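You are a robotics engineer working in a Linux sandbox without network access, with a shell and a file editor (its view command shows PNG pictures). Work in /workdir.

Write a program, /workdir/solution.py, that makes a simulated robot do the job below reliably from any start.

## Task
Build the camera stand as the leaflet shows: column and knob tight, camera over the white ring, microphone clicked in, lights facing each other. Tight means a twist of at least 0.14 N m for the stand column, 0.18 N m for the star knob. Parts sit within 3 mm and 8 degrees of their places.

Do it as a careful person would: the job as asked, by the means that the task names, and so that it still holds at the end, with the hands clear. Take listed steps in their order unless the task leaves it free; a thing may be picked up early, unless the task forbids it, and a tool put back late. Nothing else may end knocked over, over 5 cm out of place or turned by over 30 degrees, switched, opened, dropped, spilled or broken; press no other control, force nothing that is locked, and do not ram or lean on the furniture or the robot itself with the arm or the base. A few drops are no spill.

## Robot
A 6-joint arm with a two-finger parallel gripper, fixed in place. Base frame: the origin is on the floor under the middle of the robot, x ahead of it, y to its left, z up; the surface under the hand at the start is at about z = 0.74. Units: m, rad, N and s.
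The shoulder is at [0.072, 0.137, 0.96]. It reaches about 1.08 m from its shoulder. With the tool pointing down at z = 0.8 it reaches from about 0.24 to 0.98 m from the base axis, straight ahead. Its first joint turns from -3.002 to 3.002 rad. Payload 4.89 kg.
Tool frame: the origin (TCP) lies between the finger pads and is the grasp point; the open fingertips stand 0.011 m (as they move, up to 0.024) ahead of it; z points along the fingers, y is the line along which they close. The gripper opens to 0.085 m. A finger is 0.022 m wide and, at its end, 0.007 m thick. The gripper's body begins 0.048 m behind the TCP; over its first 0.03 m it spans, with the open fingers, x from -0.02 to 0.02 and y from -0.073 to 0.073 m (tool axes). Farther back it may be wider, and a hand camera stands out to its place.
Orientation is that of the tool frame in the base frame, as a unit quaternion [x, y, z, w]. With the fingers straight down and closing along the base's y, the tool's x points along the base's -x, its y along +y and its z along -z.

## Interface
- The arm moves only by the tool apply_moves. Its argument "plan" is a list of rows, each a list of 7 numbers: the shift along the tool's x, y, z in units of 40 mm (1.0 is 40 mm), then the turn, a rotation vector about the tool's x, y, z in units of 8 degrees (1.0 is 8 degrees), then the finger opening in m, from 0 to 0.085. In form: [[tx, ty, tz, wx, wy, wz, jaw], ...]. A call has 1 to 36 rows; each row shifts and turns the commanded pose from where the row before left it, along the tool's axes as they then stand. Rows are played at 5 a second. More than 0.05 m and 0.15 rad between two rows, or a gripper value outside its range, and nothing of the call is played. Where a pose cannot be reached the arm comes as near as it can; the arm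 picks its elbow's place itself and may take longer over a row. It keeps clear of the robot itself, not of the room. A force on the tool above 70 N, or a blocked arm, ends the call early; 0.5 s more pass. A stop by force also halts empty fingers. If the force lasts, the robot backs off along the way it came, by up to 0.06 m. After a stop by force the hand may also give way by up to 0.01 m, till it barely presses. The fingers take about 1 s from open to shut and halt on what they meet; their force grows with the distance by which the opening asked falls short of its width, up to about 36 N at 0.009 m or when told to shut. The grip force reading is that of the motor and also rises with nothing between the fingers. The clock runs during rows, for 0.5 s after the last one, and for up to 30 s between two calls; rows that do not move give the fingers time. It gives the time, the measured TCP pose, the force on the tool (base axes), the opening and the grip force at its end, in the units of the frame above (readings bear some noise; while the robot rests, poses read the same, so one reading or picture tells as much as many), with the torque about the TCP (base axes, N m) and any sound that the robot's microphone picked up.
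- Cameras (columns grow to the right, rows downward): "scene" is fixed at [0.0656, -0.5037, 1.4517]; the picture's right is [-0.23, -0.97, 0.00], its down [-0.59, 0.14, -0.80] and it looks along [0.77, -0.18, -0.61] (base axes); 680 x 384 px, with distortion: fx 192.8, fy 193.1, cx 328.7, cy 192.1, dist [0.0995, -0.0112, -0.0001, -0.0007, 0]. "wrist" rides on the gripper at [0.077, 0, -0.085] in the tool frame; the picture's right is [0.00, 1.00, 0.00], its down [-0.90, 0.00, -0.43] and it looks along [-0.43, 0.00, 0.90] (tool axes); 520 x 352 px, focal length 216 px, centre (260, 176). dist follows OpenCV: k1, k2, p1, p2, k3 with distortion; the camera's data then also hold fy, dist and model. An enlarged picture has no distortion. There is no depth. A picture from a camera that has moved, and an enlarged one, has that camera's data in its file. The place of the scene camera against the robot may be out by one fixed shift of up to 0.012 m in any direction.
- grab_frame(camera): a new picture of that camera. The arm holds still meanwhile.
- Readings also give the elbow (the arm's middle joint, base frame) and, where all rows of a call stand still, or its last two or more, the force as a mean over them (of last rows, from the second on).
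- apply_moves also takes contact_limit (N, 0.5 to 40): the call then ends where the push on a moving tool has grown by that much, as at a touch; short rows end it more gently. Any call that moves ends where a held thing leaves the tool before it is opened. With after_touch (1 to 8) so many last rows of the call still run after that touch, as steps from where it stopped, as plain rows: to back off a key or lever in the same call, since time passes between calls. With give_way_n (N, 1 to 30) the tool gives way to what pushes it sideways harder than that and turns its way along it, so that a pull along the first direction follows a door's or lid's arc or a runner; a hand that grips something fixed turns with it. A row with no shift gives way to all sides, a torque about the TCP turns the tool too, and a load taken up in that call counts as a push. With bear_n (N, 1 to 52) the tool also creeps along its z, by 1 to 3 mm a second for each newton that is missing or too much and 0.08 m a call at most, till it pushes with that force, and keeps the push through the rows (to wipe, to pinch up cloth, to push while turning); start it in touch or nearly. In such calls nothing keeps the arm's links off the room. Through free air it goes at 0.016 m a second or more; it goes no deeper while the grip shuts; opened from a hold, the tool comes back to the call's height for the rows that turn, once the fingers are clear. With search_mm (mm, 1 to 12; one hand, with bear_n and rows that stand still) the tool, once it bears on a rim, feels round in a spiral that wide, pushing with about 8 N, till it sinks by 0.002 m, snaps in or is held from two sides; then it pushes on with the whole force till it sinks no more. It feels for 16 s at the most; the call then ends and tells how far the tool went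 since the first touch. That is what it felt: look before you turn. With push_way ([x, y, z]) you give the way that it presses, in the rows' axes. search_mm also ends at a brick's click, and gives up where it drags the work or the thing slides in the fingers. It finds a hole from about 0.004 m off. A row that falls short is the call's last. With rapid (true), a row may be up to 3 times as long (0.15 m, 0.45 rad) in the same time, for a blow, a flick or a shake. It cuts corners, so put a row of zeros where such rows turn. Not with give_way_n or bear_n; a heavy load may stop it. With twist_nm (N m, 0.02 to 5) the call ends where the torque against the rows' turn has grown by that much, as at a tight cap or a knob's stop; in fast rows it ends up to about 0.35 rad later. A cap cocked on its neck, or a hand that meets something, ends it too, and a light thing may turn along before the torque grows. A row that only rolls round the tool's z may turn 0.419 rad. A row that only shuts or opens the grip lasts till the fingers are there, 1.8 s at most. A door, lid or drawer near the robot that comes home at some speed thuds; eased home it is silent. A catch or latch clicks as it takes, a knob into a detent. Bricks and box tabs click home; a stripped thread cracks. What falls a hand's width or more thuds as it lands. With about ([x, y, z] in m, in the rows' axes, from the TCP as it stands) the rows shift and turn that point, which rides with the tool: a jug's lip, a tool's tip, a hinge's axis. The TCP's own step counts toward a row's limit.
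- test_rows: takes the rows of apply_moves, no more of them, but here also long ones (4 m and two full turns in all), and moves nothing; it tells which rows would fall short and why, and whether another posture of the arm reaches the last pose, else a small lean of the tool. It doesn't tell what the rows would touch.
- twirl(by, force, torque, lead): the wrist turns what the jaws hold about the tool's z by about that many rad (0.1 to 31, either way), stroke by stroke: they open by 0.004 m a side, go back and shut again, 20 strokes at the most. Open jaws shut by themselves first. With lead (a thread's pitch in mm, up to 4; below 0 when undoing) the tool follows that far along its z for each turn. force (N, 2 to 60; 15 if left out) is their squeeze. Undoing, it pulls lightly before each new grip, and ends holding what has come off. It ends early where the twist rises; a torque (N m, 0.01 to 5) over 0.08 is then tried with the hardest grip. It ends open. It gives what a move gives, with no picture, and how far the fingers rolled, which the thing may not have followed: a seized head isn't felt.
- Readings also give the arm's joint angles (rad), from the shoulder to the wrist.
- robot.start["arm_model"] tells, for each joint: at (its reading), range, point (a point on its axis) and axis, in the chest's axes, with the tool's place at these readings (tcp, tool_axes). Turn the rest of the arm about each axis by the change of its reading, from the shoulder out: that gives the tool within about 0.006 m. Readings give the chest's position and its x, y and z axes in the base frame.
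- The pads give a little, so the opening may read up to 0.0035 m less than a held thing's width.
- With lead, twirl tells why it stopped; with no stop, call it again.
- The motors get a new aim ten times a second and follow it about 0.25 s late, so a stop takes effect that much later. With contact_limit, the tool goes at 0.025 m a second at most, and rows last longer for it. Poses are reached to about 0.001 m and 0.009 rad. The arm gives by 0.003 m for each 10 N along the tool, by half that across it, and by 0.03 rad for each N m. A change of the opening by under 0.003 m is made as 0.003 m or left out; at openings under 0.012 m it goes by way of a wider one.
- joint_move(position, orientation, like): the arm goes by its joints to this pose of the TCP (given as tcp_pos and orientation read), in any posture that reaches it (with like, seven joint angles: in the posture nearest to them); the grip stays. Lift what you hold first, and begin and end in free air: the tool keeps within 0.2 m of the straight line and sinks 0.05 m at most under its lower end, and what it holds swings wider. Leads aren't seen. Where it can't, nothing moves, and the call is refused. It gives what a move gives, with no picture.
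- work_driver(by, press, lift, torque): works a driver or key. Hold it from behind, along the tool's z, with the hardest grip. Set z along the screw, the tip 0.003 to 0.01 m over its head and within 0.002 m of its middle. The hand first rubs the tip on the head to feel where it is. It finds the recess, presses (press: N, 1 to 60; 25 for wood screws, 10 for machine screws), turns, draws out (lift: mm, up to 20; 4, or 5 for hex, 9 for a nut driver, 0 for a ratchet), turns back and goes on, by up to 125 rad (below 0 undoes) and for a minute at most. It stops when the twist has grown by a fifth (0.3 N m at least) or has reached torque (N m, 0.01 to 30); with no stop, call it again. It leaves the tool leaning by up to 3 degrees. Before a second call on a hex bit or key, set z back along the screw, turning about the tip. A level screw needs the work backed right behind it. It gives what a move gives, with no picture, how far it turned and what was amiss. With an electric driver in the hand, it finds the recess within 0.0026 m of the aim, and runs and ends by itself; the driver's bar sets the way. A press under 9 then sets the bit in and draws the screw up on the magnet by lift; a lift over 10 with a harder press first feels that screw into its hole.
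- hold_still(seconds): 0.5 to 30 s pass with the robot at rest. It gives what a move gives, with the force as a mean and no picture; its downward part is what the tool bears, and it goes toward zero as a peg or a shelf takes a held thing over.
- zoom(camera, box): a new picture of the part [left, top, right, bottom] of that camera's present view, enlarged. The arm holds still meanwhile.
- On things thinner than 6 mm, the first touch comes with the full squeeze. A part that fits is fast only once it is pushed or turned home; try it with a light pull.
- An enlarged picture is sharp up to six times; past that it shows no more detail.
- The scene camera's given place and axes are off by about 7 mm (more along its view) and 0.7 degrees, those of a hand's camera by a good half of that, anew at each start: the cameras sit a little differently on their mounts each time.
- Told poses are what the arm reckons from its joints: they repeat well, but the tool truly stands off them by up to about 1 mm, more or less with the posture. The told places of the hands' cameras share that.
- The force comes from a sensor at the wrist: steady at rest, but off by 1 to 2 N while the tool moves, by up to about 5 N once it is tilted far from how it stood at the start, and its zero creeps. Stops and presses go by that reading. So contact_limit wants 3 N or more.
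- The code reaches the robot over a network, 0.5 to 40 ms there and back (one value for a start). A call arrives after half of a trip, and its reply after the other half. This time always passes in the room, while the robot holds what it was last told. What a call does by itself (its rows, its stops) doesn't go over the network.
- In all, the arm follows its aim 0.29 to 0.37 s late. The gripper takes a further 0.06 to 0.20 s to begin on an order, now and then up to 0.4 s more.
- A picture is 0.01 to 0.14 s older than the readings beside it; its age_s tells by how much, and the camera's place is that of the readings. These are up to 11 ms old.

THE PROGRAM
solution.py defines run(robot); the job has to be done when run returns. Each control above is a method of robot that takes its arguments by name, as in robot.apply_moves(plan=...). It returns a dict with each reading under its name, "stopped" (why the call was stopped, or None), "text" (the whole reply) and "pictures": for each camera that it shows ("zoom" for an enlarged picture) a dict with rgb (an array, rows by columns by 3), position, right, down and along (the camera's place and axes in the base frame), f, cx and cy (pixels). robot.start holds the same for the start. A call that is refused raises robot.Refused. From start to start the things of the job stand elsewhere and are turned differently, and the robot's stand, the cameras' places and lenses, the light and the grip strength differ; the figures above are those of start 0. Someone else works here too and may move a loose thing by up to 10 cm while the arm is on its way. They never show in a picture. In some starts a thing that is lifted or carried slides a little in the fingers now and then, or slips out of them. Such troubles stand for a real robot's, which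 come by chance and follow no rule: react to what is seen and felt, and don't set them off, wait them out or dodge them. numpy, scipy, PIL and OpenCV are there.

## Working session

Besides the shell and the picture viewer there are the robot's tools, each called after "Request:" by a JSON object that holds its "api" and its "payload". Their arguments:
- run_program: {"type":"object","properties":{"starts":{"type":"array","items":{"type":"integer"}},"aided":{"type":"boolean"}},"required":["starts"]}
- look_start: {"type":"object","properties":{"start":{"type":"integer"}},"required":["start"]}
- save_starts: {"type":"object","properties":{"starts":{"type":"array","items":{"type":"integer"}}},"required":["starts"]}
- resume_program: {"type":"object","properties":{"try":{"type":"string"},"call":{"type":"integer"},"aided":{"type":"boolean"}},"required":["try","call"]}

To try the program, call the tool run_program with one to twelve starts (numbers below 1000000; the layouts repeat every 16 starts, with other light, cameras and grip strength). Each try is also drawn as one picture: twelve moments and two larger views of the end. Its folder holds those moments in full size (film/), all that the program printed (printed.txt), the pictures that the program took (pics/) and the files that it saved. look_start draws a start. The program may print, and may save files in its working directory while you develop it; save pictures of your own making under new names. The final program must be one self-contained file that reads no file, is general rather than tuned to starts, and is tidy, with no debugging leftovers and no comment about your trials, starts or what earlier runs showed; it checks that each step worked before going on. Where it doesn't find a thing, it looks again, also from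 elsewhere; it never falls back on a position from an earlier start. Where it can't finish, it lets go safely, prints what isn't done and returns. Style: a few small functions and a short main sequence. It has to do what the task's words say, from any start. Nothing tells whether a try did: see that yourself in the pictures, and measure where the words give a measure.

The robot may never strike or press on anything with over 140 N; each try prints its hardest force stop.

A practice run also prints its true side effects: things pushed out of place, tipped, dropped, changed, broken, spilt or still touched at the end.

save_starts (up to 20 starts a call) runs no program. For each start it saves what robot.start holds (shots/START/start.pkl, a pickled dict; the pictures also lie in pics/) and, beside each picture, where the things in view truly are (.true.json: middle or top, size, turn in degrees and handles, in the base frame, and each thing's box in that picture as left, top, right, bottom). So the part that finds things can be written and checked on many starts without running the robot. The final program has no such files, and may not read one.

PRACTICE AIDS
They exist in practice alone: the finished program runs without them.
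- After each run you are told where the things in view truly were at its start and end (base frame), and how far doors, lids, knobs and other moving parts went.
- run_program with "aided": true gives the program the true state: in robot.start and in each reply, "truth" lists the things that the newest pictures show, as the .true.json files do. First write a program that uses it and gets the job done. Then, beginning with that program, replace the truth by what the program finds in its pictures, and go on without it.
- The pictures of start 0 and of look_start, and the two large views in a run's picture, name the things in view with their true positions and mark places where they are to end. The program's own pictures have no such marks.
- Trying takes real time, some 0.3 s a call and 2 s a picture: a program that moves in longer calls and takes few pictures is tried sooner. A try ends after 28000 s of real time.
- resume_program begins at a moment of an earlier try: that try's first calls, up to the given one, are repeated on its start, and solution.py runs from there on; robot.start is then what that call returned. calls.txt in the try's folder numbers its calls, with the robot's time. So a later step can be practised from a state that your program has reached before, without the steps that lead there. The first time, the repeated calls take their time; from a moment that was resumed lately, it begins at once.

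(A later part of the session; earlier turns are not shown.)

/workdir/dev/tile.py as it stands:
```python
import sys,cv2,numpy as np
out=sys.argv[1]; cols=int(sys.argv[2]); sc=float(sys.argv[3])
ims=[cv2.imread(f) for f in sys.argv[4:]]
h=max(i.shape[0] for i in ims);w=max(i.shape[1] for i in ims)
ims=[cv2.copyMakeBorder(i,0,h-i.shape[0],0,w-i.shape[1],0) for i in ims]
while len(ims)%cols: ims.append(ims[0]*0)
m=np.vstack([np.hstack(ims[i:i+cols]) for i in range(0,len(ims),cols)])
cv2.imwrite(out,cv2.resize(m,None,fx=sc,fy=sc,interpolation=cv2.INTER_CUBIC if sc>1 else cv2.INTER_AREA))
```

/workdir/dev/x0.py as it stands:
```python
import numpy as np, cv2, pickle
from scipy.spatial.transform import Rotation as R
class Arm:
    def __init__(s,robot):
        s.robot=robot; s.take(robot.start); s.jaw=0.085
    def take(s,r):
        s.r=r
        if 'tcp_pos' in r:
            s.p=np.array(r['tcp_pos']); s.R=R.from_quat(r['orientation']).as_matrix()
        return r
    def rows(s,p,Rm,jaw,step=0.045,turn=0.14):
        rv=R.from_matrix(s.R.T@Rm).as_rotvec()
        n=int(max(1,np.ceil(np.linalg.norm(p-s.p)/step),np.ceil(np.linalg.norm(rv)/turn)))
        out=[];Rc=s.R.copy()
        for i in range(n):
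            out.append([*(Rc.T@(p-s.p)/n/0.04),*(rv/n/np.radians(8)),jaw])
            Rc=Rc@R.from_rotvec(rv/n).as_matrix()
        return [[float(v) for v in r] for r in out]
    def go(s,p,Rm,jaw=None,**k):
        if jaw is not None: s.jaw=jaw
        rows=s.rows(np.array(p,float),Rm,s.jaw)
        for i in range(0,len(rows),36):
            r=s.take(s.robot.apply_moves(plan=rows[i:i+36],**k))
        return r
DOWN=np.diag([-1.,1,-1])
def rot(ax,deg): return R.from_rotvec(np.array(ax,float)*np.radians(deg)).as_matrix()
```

View /workdir/runs/004_start1/leaflet.png

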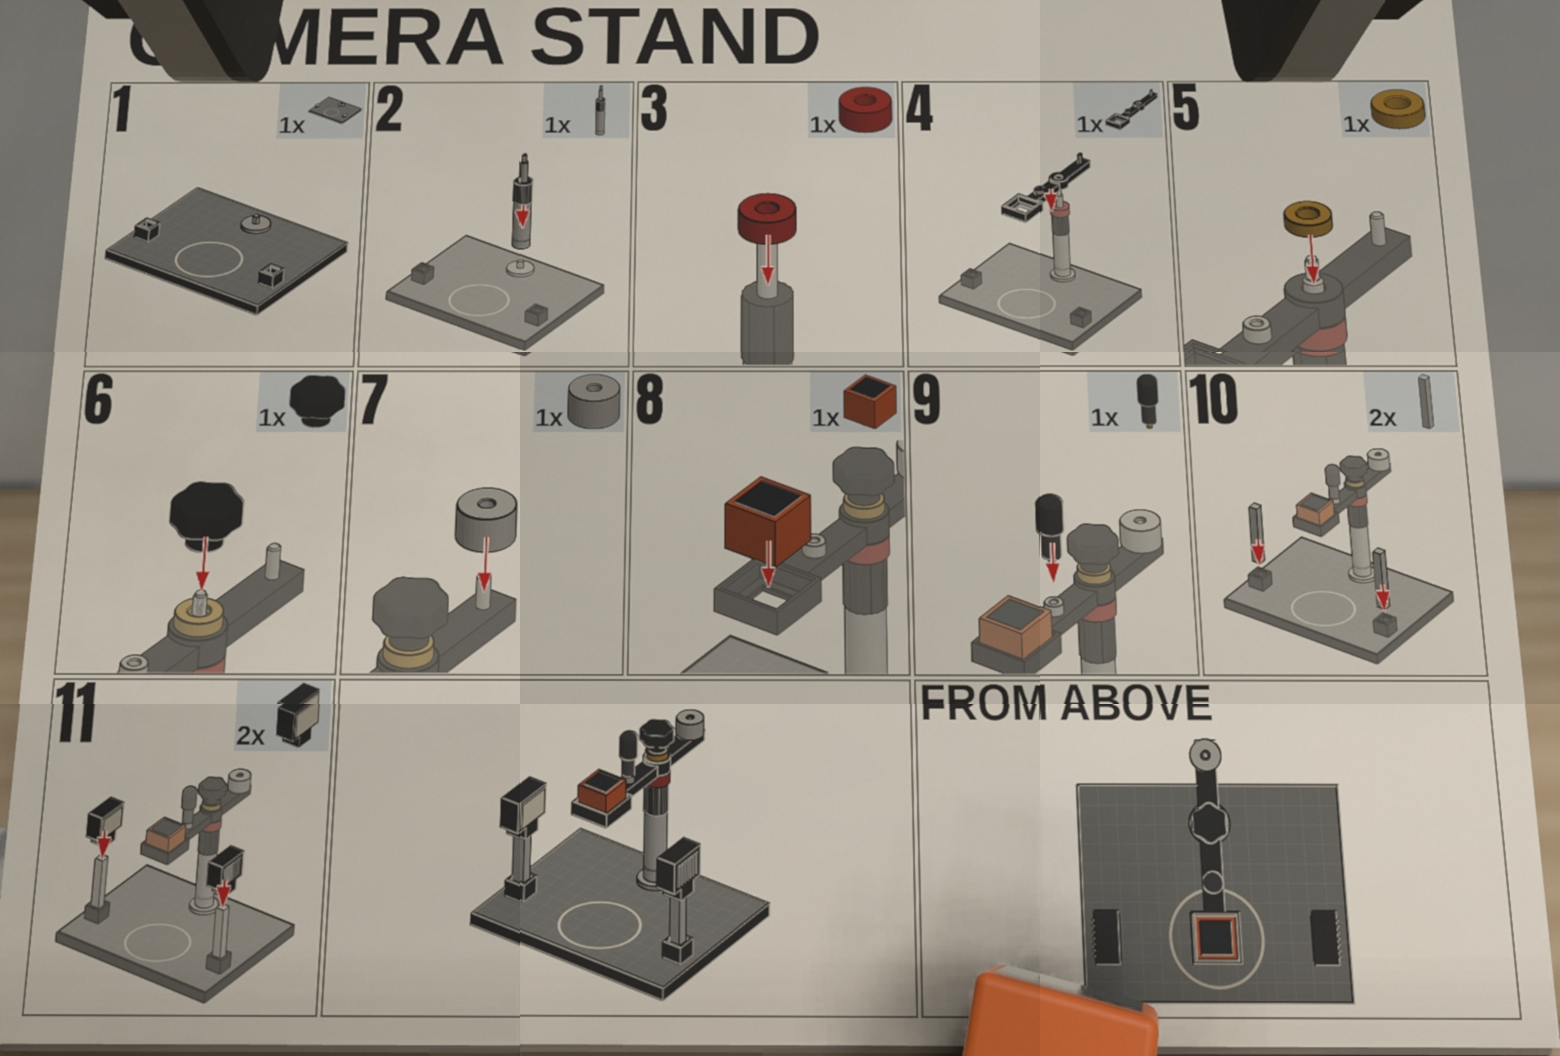

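```bash
cd /workdir; python3 - <<'E'
import pickle,numpy as np
from scipy.spatial.transform import Rotation as R
np.set_printoptions(precision=4,suppress=True,linewidth=200)
for s in range(16):
    d=pickle.load(open(f'shots/{s}/start.pkl','rb'))
    Rt=R.from_quat(d['orientation']).as_matrix(); w=d['pictures']['wrist']
    print(s,Rt.T@(w['position']-d['tcp_pos']),Rt.T@w['along'],Rt.T@w['right'],w['f'],w['cx'],w['cy'],w.get('dist'),np.array(d['arm_model']['range']).ravel()[[0,1,8,9,12,13]],d['arm_model']['point'][0], w['rgb'].mean((0,1)))
E
cat dev/x0.py > solution.py; cat >> solution.py <<'E'
def project(pic,P):
    d=np.asarray(P)-pic['position']; z=d@pic['along']
    return np.array([pic['cx']+pic['f']*(d@pic['right'])/z, pic['cy']+pic['f']*(d@pic['down'])/z]),z
def run(robot):
    a=Arm(robot)
    w=robot.start['pictures']['wrist']
    cp=a.R.T@(w['position']-a.p); cR=a.R.T@np.array([w['right'],w['down'],w['along']]).T
    def view(P,dist,yaw,tilt,rad,wide=False):
        Rm=rot([0,0,1],yaw)@rot([0,1,0],-tilt)@DOWN
        cam=np.array(P)-dist*Rm[:,2]
        p=cam-Rm@cp
        a.go(p,Rm)
        pic=dict(position=a.p+a.R@cp,right=a.R@cR[:,0],down=a.R@cR[:,1],along=a.R@cR[:,2],f=w['f'],cx=w['cx'],cy=w['cy'])
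        if wide: return robot.grab_frame(camera='wrist')
        (u,v),z=project(pic,P); h=max(29.4,w['f']*rad/z*1.1); ww=h*520/352
        v=max(v,h)
        return robot.zoom(camera='wrist',box=[float(x) for x in (u-ww,v-h,u+ww,v+h)])
    T=robot.start['truth']
    g=lambda n:[t for t in T if t['name']==n]
    b=np.array(g('camera stand base')[0]['centre'])
    for yaw,tilt in ((0,-10),(90,-10),(-90,-10),(45,20),(-45,20)):
        view(b,0.3,yaw,tilt,0,True)
    for P,rad in ((b+[0.07,0,0],0.025),(b+[-0.04,0.115,0.01],0.025)):
        for yaw,tilt in ((0,0),(0,45)): view(P,0.2,yaw,tilt,rad)
    for n,rad in (('stand column',0.08),('stop collar',0.025),('lamp post',0.06),('film light',0.04),('star knob',0.03),('counterweight',0.025),('cube camera',0.035),('camera arm',0.1)):
        for t in g(n)[:2 if n=='film light' else 1]:
            for yaw,tilt in ((0,0),(50,50),(-40,50)):
                r=view(t['centre'],0.3 if n in('lamp post','stand column') else 0.27,yaw,tilt,rad); print(n,t['centre'],yaw,tilt,a.r['stopped'])
E
```

```text
0 [ 0.0766 -0.0006 -0.0844] [-0.4298 -0.0006  0.9029] [-0.0002  1.      0.0005] 216.3 260.0 176.0 None [-2.9671  2.9671 -1.1519  4.7648 -3.0543  3.0543] [0.06, 0.0, 0.0] [124.4122 117.5092 107.433 ]
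1 [ 0.0761 -0.0005 -0.0843] [-0.4307  0.0021  0.9025] [-0.0002  1.     -0.0025] 216.3 260.0 176.0 None [-2.9671  2.9671 -1.1519  4.7648 -3.0543  3.0543] [0.06, 0.0, 0.0] [134.2898 127.1067 115.3223]
2 [ 0.077   0.0005 -0.0847] [-0.4313 -0.0005  0.9021] [0.0008 1.     0.001 ] 216.3 260.0 176.0 None [-2.9671  2.9671 -1.1519  4.7648 -3.0543  3.0543] [0.06, 0.0, 0.0] [110.609  108.8324 102.345 ]
3 [ 0.0765  0.     -0.0843] [-0.4303 -0.0003  0.9026] [-0.0012  1.     -0.0002] 216.3 260.0 176.0 None [-2.9671  2.9671 -1.1519  4.7648 -3.0543  3.0543] [0.06, 0.0, 0.0] [134.2364 131.7004 119.1785]
4 [ 0.0763 -0.0001 -0.0844] [-0.4296 -0.0009  0.903 ] [-0.0002  1.      0.0009] 216.3 260.0 176.0 None [-2.9671  2.9671 -1.1519  4.7648 -3.0543  3.0543] [0.06, 0.0, 0.0] [132.9162 124.9185 115.2842]
5 [ 0.0768  0.0004 -0.0844] [-0.4307  0.0011  0.9025] [ 0.0005  1.     -0.0009] 216.3 260.0 176.0 None [-2.9671  2.9671 -1.1519  4.7648 -3.0543  3.0543] [0.06, 0.0, 0.0] [119.6019 118.2257 111.7908]
6 [ 0.0769  0.0004 -0.0843] [-0.4294 -0.0001  0.9031] [0.0003 1.     0.0002] 216.3 260.0 176.0 None [-2.9671  2.9671 -1.1519  4.7648 -3.0543  3.0543] [0.06, 0.0, 0.0] [131.1915 122.9509 113.2475]
7 [ 0.0772 -0.0002 -0.0843] [-0.4321  0.0001  0.9018] [ 0.      1.     -0.0002] 216.3 260.0 176.0 None [-2.9671  2.9671 -1.1519  4.7648 -3.0543  3.0543] [0.06, 0.0, 0.0] [118.5986 120.9183 116.0672]
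8 [ 0.0772 -0.0007 -0.0843] [-0.4303  0.0008  0.9027] [ 0.0007  1.     -0.0005] 216.3 260.0 176.0 None [-2.9671  2.9671 -1.1519  4.7648 -3.0543  3.0543] [0.06, 0.0, 0.0] [109.757  108.6728  98.9923]
9 [ 0.0775  0.0001 -0.0842] [-0.4299  0.0003  0.9028] [-0.001   1.     -0.0008] 216.3 260.0 176.0 None [-2.9671  2.9671 -1.1519  4.7648 -3.0543  3.0543] [0.06, 0.0, 0.0] [122.2245 117.4563 111.2784]
10 [ 0.0774  0.0004 -0.0845] [-0.4291  0.0001  0.9033] [0.0008 1.     0.0003] 216.3 260.0 176.0 None [-2.9671  2.9671 -1.1519  4.7648 -3.0543  3.0543] [0.06, 0.0, 0.0] [122.9702 116.1074 106.2013]
11 [ 0.0769 -0.0007 -0.0843] [-0.4302 -0.0009  0.9028] [-0.0011  1.      0.0004] 216.3 260.0 176.0 None [-2.9671  2.9671 -1.1519  4.7648 -3.0543  3.0543] [0.06, 0.0, 0.0] [101.544  107.4133 106.2899]
12 [ 0.0765  0.0005 -0.0842] [-0.4302 -0.0009  0.9028] [-0.0011  1.      0.0004] 216.3 260.0 176.0 None [-2.9671  2.9671 -1.1519  4.7648 -3.0543  3.0543] [0.06, 0.0, 0.0] [129.0773 125.1765 113.8297]
13 [ 0.0766  0.0006 -0.0844] [-0.4314  0.0009  0.9022] [-0.0011  1.     -0.0014] 216.3 260.0 176.0 None [-2.9671  2.9671 -1.1519  4.7648 -3.0543  3.0543] [0.06, 0.0, 0.0] [135.281  130.719  120.5639]
14 [ 0.0764 -0.0001 -0.0843] [-0.4292 -0.0012  0.9032] [-0.0014  1.      0.0005] 216.3 260.0 176.0 None [-2.9671  2.9671 -1.1519  4.7648 -3.0543  3.0543] [0.06, 0.0, 0.0] [135.0741 131.0773 118.1525]
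15 [ 0.0772  0.0004 -0.0846] [-0.4309  0.001   0.9024] [ 0.0004  1.     -0.0008] 216.3 260.0 176.0 None [-2.9671  2.9671 -1.1519  4.7648 -3.0543  3.0543] [0.06, 0.0, 0.0] [125.0545 118.5132 103.7235]
```

Request:
{"api": "run_program", "payload": {"starts": [3], "aided": true}}

```text
start 3: the program ran to its end; ended at 97 s after 72 calls; force stops 0; side effects: none; picture: runs/005_start3/film.png
truly, at the start (base frame, m): camera stand base middle [0.576, -0.135, 0.76], turned -89.0 degrees; stop collar middle [0.67, 0.133, 0.756], turned 38.0 degrees; camera arm middle [0.616, -0.585, 0.762], turned 101.0 degrees; brass washer middle [0.788, 0.241, 0.749], turned -119.0 degrees; counterweight middle [0.553, -0.445, 0.759], turned -23.0 degrees; cube camera middle [0.726, -0.405, 0.77], turned 0.0 degrees; lamp post middle [0.728, 0.24, 0.798], turned -90.0 degrees; film light middle [0.674, 0.282, 0.776], turned -62.0 degrees; lamp post middle [0.728, 0.18, 0.798], turned -90.0 degrees; film light middle [0.523, 0.286, 0.776], turned 161.0 degrees; stand column middle [0.625, 0.214, 0.763], turned -28.0 degrees; star knob middle [0.537, -0.352, 0.763], turned -175.0 degrees; microphone middle [0.889, -0.358, 0.751], turned 178.0 degrees; cream parts board middle [0.613, -0.44, 0.75], turned -90.0 degrees
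truly, at the end (base frame, m): camera stand base middle [0.576, -0.135, 0.76], turned -89.0 degrees; stop collar middle [0.67, 0.133, 0.756], turned 38.0 degrees; camera arm middle [0.616, -0.585, 0.762], turned 101.0 degrees; brass washer middle [0.788, 0.241, 0.749], turned -119.0 degrees; counterweight middle [0.553, -0.445, 0.759], turned -23.0 degrees; cube camera middle [0.726, -0.405, 0.77], turned 0.0 degrees; lamp post middle [0.728, 0.24, 0.798], turned -90.0 degrees; film light middle [0.674, 0.282, 0.776], turned -62.0 degrees; lamp post middle [0.728, 0.18, 0.798], turned -90.0 degrees; film light middle [0.523, 0.286, 0.776], turned 161.0 degrees; stand column middle [0.625, 0.214, 0.763], turned -28.0 degrees; star knob middle [0.537, -0.352, 0.763], turned -175.0 degrees; microphone middle [0.889, -0.358, 0.751], turned 178.0 degrees; cream parts board middle [0.613, -0.44, 0.75], turned -90.0 degrees
stand column [0.625, 0.214, 0.763] 0 0 None
stand column [0.625, 0.214, 0.763] 50 50 None
stand column [0.625, 0.214, 0.763] -40 50 None
stop collar [0.67, 0.133, 0.756] 0 0 None
stop collar [0.67, 0.133, 0.756] 50 50 None
stop collar [0.67, 0.133, 0.756] -40 50 None
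lamp post [0.728, 0.24, 0.798] 0 0 None
lamp post [0.728, 0.24, 0.798] 50 50 None
lamp post [0.728, 0.24, 0.798] -40 50 None
film light [0.674, 0.282, 0.776] 0 0 None
film light [0.674, 0.282, 0.776] 50 50 None
film light [0.674, 0.282, 0.776] -40 50 None
film light [0.523, 0.286, 0.776] 0 0 None
film light [0.523, 0.286, 0.776] 50 50 None
film light [0.523, 0.286, 0.776] -40 50 None
star knob [0.537, -0.352, 0.763] 0 0 None
star knob [0.537, -0.352, 0.763] 50 50 None
star knob [0.537, -0.352, 0.763] -40 50 None
counterweight [0.553, -0.445, 0.759] 0 0 None
counterweight [0.553, -0.445, 0.759] 50 50 None
counterweight [0.553, -0.445, 0.759] -40 50 None
cube camera [0.726, -0.405, 0.77] 0 0 None
cube camera [0.726, -0.405, 0.77] 50 50 None
cube camera [0.726, -0.405, 0.77] -40 50 None
camera arm [0.616, -0.585, 0.762] 0 0 None
camera arm [0.616, -0.585, 0.762] 50 50 None
camera arm [0.616, -0.585, 0.762] -40 50 None
```

```bash
cd /workdir; ls runs/005_start3/pics/*.png | tr '\n' ' '; Z=(runs/005_start3/pics/*zoom.png); python3 dev/tile.py dev/t.png 3 1 ${Z[@]:0:4} ${Z[@]:4:8};  python3 dev/tile.py dev/t2.png 3 1 ${Z[@]:13:12}; python3 dev/tile.py dev/t3.png 3 1 ${Z[@]:25:6}
```

```text
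runs/005_start3/pics/000_scene.png runs/005_start3/pics/000_wrist.png runs/005_start3/pics/002_wrist.png runs/005_start3/pics/004_wrist.png runs/005_start3/pics/007_wrist.png runs/005_start3/pics/009_wrist.png runs/005_start3/pics/012_wrist.png runs/005_start3/pics/014_zoom.png runs/005_start3/pics/016_zoom.png runs/005_start3/pics/019_zoom.png runs/005_start3/pics/021_zoom.png runs/005_start3/pics/023_zoom.png runs/005_start3/pics/026_zoom.png runs/005_start3/pics/028_zoom.png runs/005_start3/pics/031_zoom.png runs/005_start3/pics/033_zoom.png runs/005_start3/pics/036_zoom.png runs/005_start3/pics/038_zoom.png runs/005_start3/pics/040_zoom.png runs/005_start3/pics/043_zoom.png runs/005_start3/pics/045_zoom.png runs/005_start3/pics/047_zoom.png runs/005_start3/pics/050_zoom.png runs/005_start3/pics/052_zoom.png runs/005_start3/pics/054_zoom.png runs/005_start3/pics/057_zoom.png runs/005_start3/pics/059_zoom.png runs/005_start3/pics/062_zoom.png runs/005_start3/pics/064_zoom.png runs/005_start3/pics/067_zoom.png runs/005_start3/pics/069_zoom.png runs/005_start3/pics/072_zoom.png runs/005_start3/pics/074_zoom.png runs/005_start3/pics/077_zoom.png runs/005_start3/pics/079_zoom.png runs/005_start3/pics/082_zoom.png runs/005_start3/pics/084_zoom.png runs/005_start3/pics/087_zoom.png 
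```

View /workdir/dev/t.png

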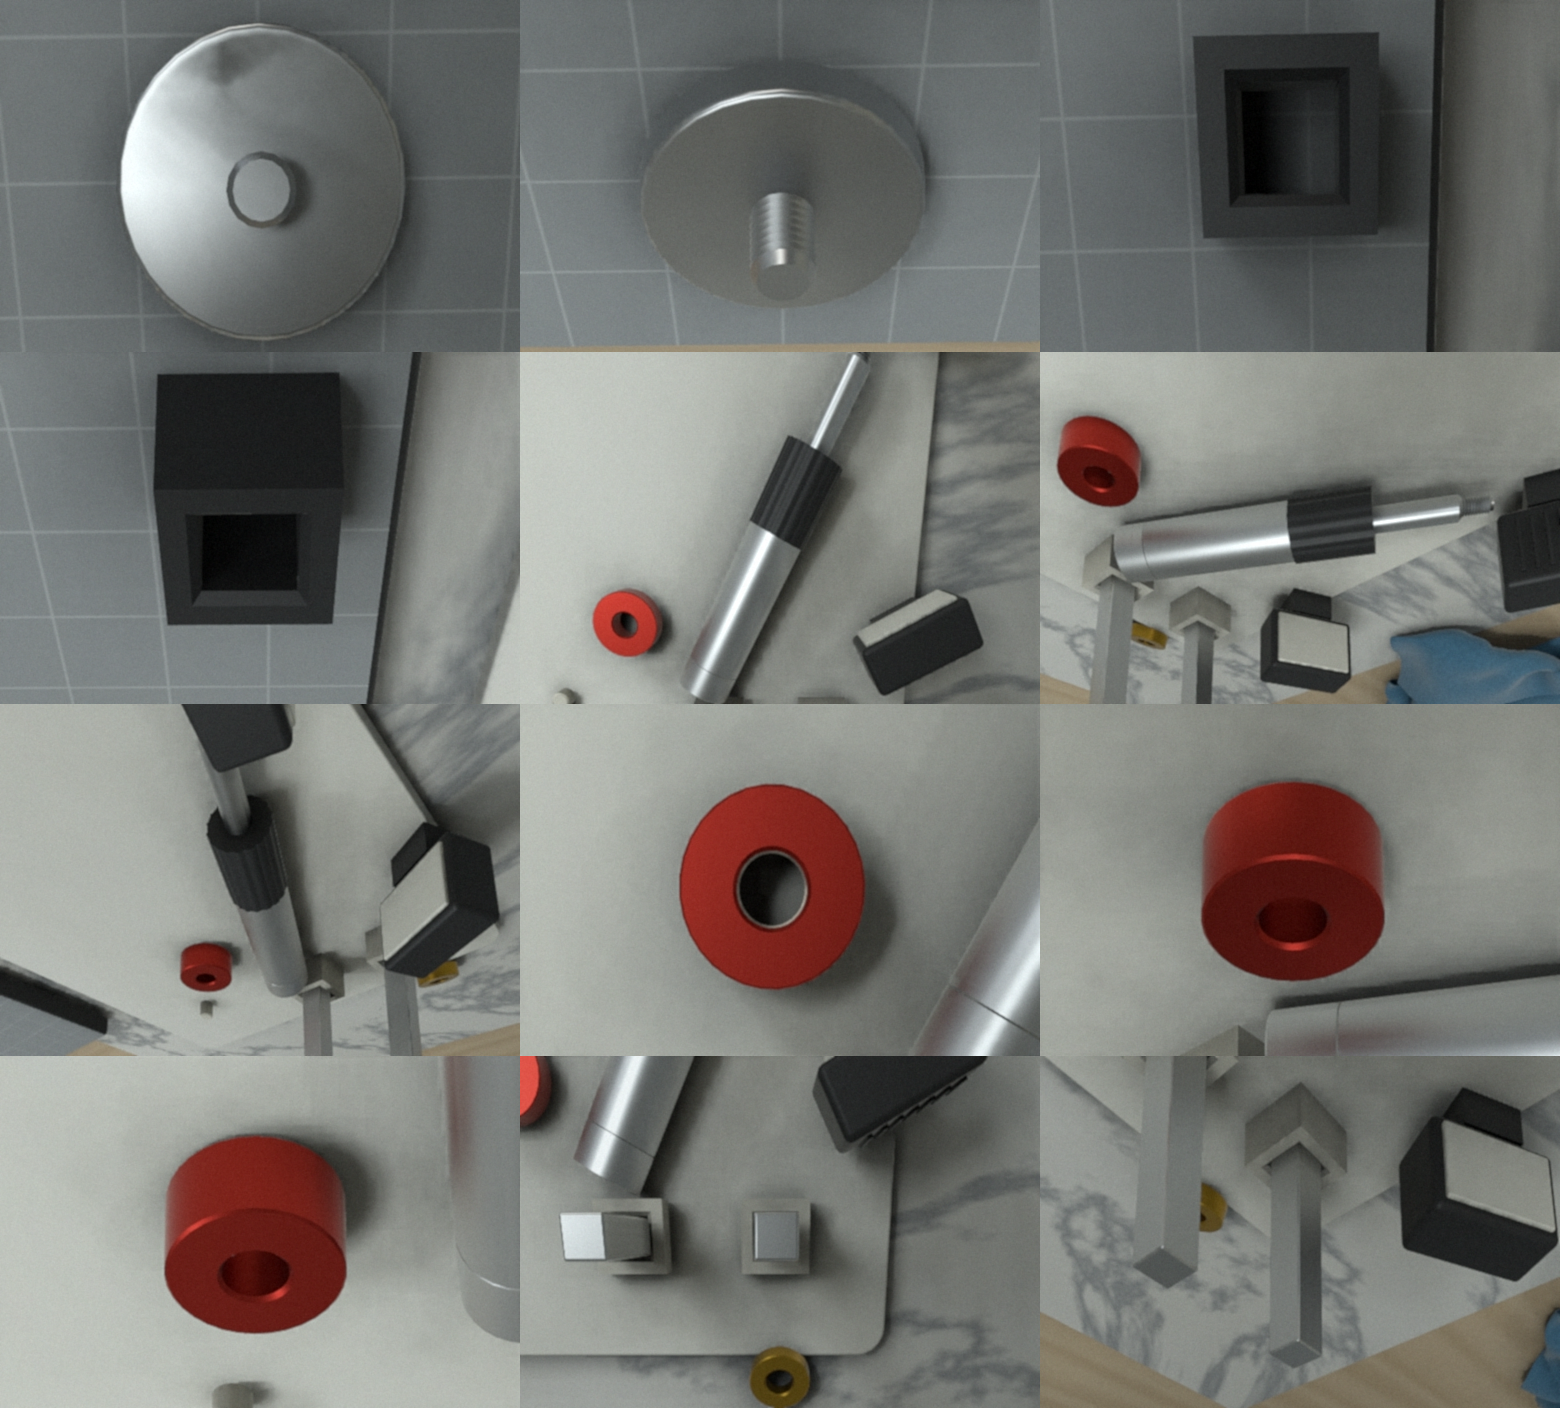

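View /workdir/dev/t2.png

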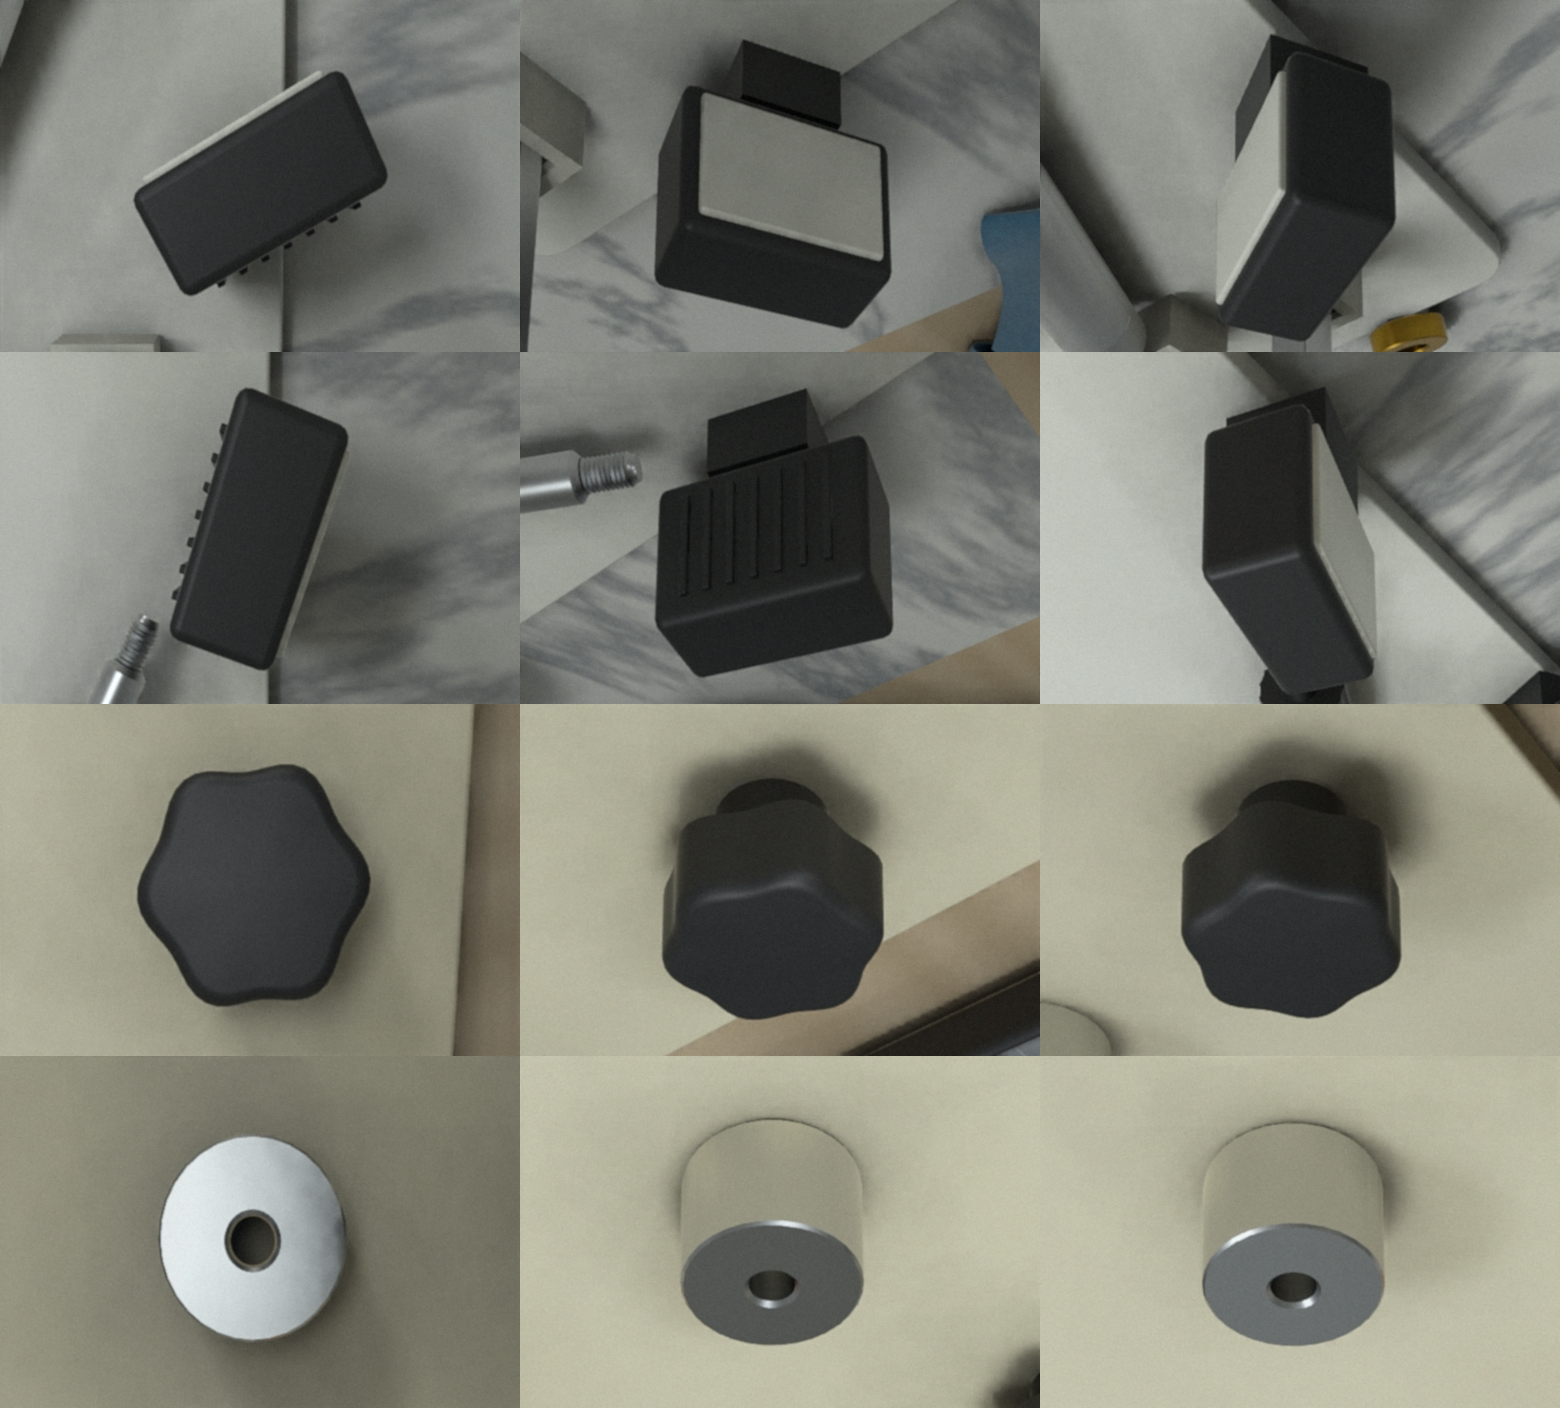

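View /workdir/dev/t3.png

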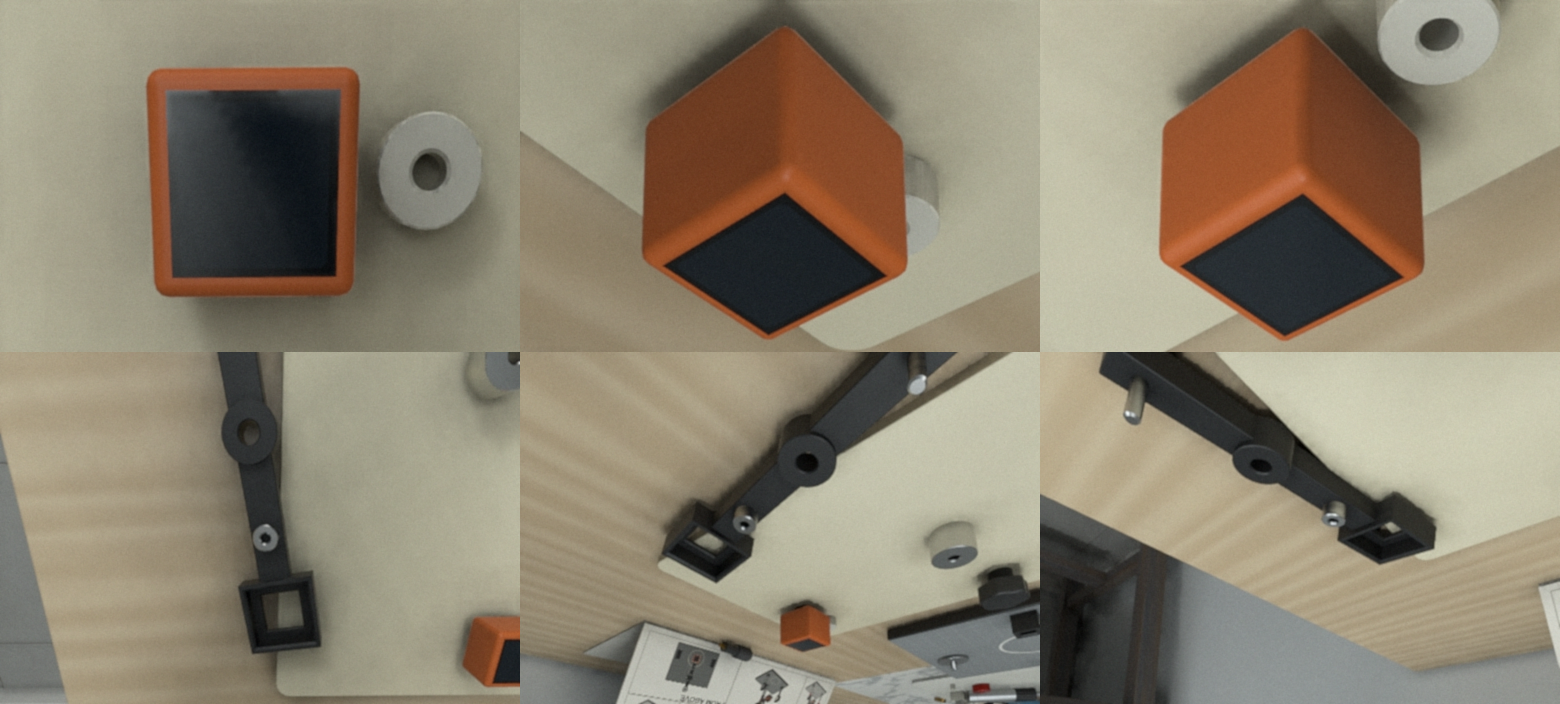

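```bash
cd /workdir; cat > dev/off.py <<'E'
import json,glob,cv2,numpy as np
from scipy.spatial.transform import Rotation as Rot
from scipy.optimize import least_squares
np.set_printoptions(precision=4,suppress=True,linewidth=200)
def load(f):
    j=json.load(open(f[:-4]+'.json')); j={k:(np.array(v) if isinstance(v,list) else v) for k,v in j.items()}
    j['rgb']=cv2.imread(f)[...,::-1].copy(); j['name']=f; return j
def cam(p,m=np.zeros(6)):
    R=np.array([p['right'],p['down'],p['along']]).T
    return R@Rot.from_rotvec(m[3:]).as_matrix(), p['position']+R@m[:3]
def proj(p,X,m=np.zeros(6)):
    R,t=cam(p,m); c=(X-t)@R
    return c[...,:2]/c[...,2:]*p['f']+[p['cx'],p['cy']]
def ray(p,uv,m=np.zeros(6)):
    R,t=cam(p,m); uv=np.asarray(uv,float); d=np.concatenate([(uv-[p['cx'],p['cy']])/p['f'],np.ones(uv.shape[:-1]+(1,))],-1)@R.T
    return t,d/np.linalg.norm(d,axis=-1,keepdims=True)
def ortho(p,o,ex,ey,w,h,res,m=np.zeros(6),grid=0.01):
    xs=np.arange(-w,w,res);ys=np.arange(h,-h,-res)
    X=np.array(o)+xs[None,:,None]*np.array(ex)+ys[:,None,None]*np.array(ey)
    uv=(proj(p,X,m)-0.5).astype(np.float32)
    im=cv2.remap(p['rgb'],uv[...,0],uv[...,1],cv2.INTER_CUBIC)
    im=(255*(im/255.)**0.7).astype(np.uint8)
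    if grid:
        for k in range(-int(w/grid),int(w/grid)+1):
            for l in range(-int(h/grid),int(h/grid)+1):
                cv2.circle(im,(int(round((k*grid+w)/res)),int(round((h-l*grid)/res))),2 if k==0 or l==0 else 1,(255,0,255) if k==0 or l==0 else (0,255,0),-1)
    return im
def save(f,im): cv2.imwrite(f,im[...,::-1])
def ba(P):
    sift=cv2.SIFT_create(contrastThreshold=0.01,enable_precise_upscale=True); F=[sift.detectAndCompute(cv2.cvtColor(p['rgb'],cv2.COLOR_RGB2GRAY),None) for p in P]
    M=[]
    for i in range(len(P)):
        for j in range(i):
            ms=[a for a,b in cv2.BFMatcher().knnMatch(F[i][1],F[j][1],k=2) if a.distance<0.7*b.distance]
            if len(ms)<8: continue
            a=np.array([F[i][0][x.queryIdx].pt for x in ms])+.5;b=np.array([F[j][0][x.trainIdx].pt for x in ms])+.5
            M.append((i,j,a,b))
    def res(m,full=False):
        out=[]
        for i,j,a,b in M:
            t1,d1=ray(P[i],a,m);t2,d2=ray(P[j],b,m); n=np.cross(d1,d2); s=np.linalg.norm(n,axis=1)
            out.append((n@(t1-t2))/s*1000)
        return np.concatenate(out)
    m=np.zeros(6)
    for sc in (3,1,.3): m=least_squares(res,m,loss='cauchy',f_scale=sc,x_scale=1e-3).x
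    r=res(m); print(len(r),np.median(abs(r)),(abs(r)<.5).mean(),m)
    return m
E
python3 - <<'E'
import sys; sys.path.insert(0,'dev')
from off import *
P=[load(f) for f in sorted(glob.glob('runs/005_start3/pics/*.png')) if 'scene' not in f]
m=ba(P); np.save('dev/m3.npy',m)
ba(P[:6])
c,s=np.cos(np.radians(-89)),np.sin(np.radians(-89))
ims=[ortho(p,[.576,-.135,.752],[c,s,0],[-s,c,0],.16,.13,.0005,m,0.02) for p in P[1:5]]
save('dev/t.png',np.vstack([np.hstack(ims[:2]),np.hstack(ims[2:])]))
E
```

```text
3753 62.65881459833543 0.12496669331201705 [-0.001  -0.0018  0.0026  0.0026  0.0092  0.0017]
978 1.697440188554236 0.29141104294478526 [-0.0006 -0.0018  0.0023  0.0023  0.0077  0.0028]
```

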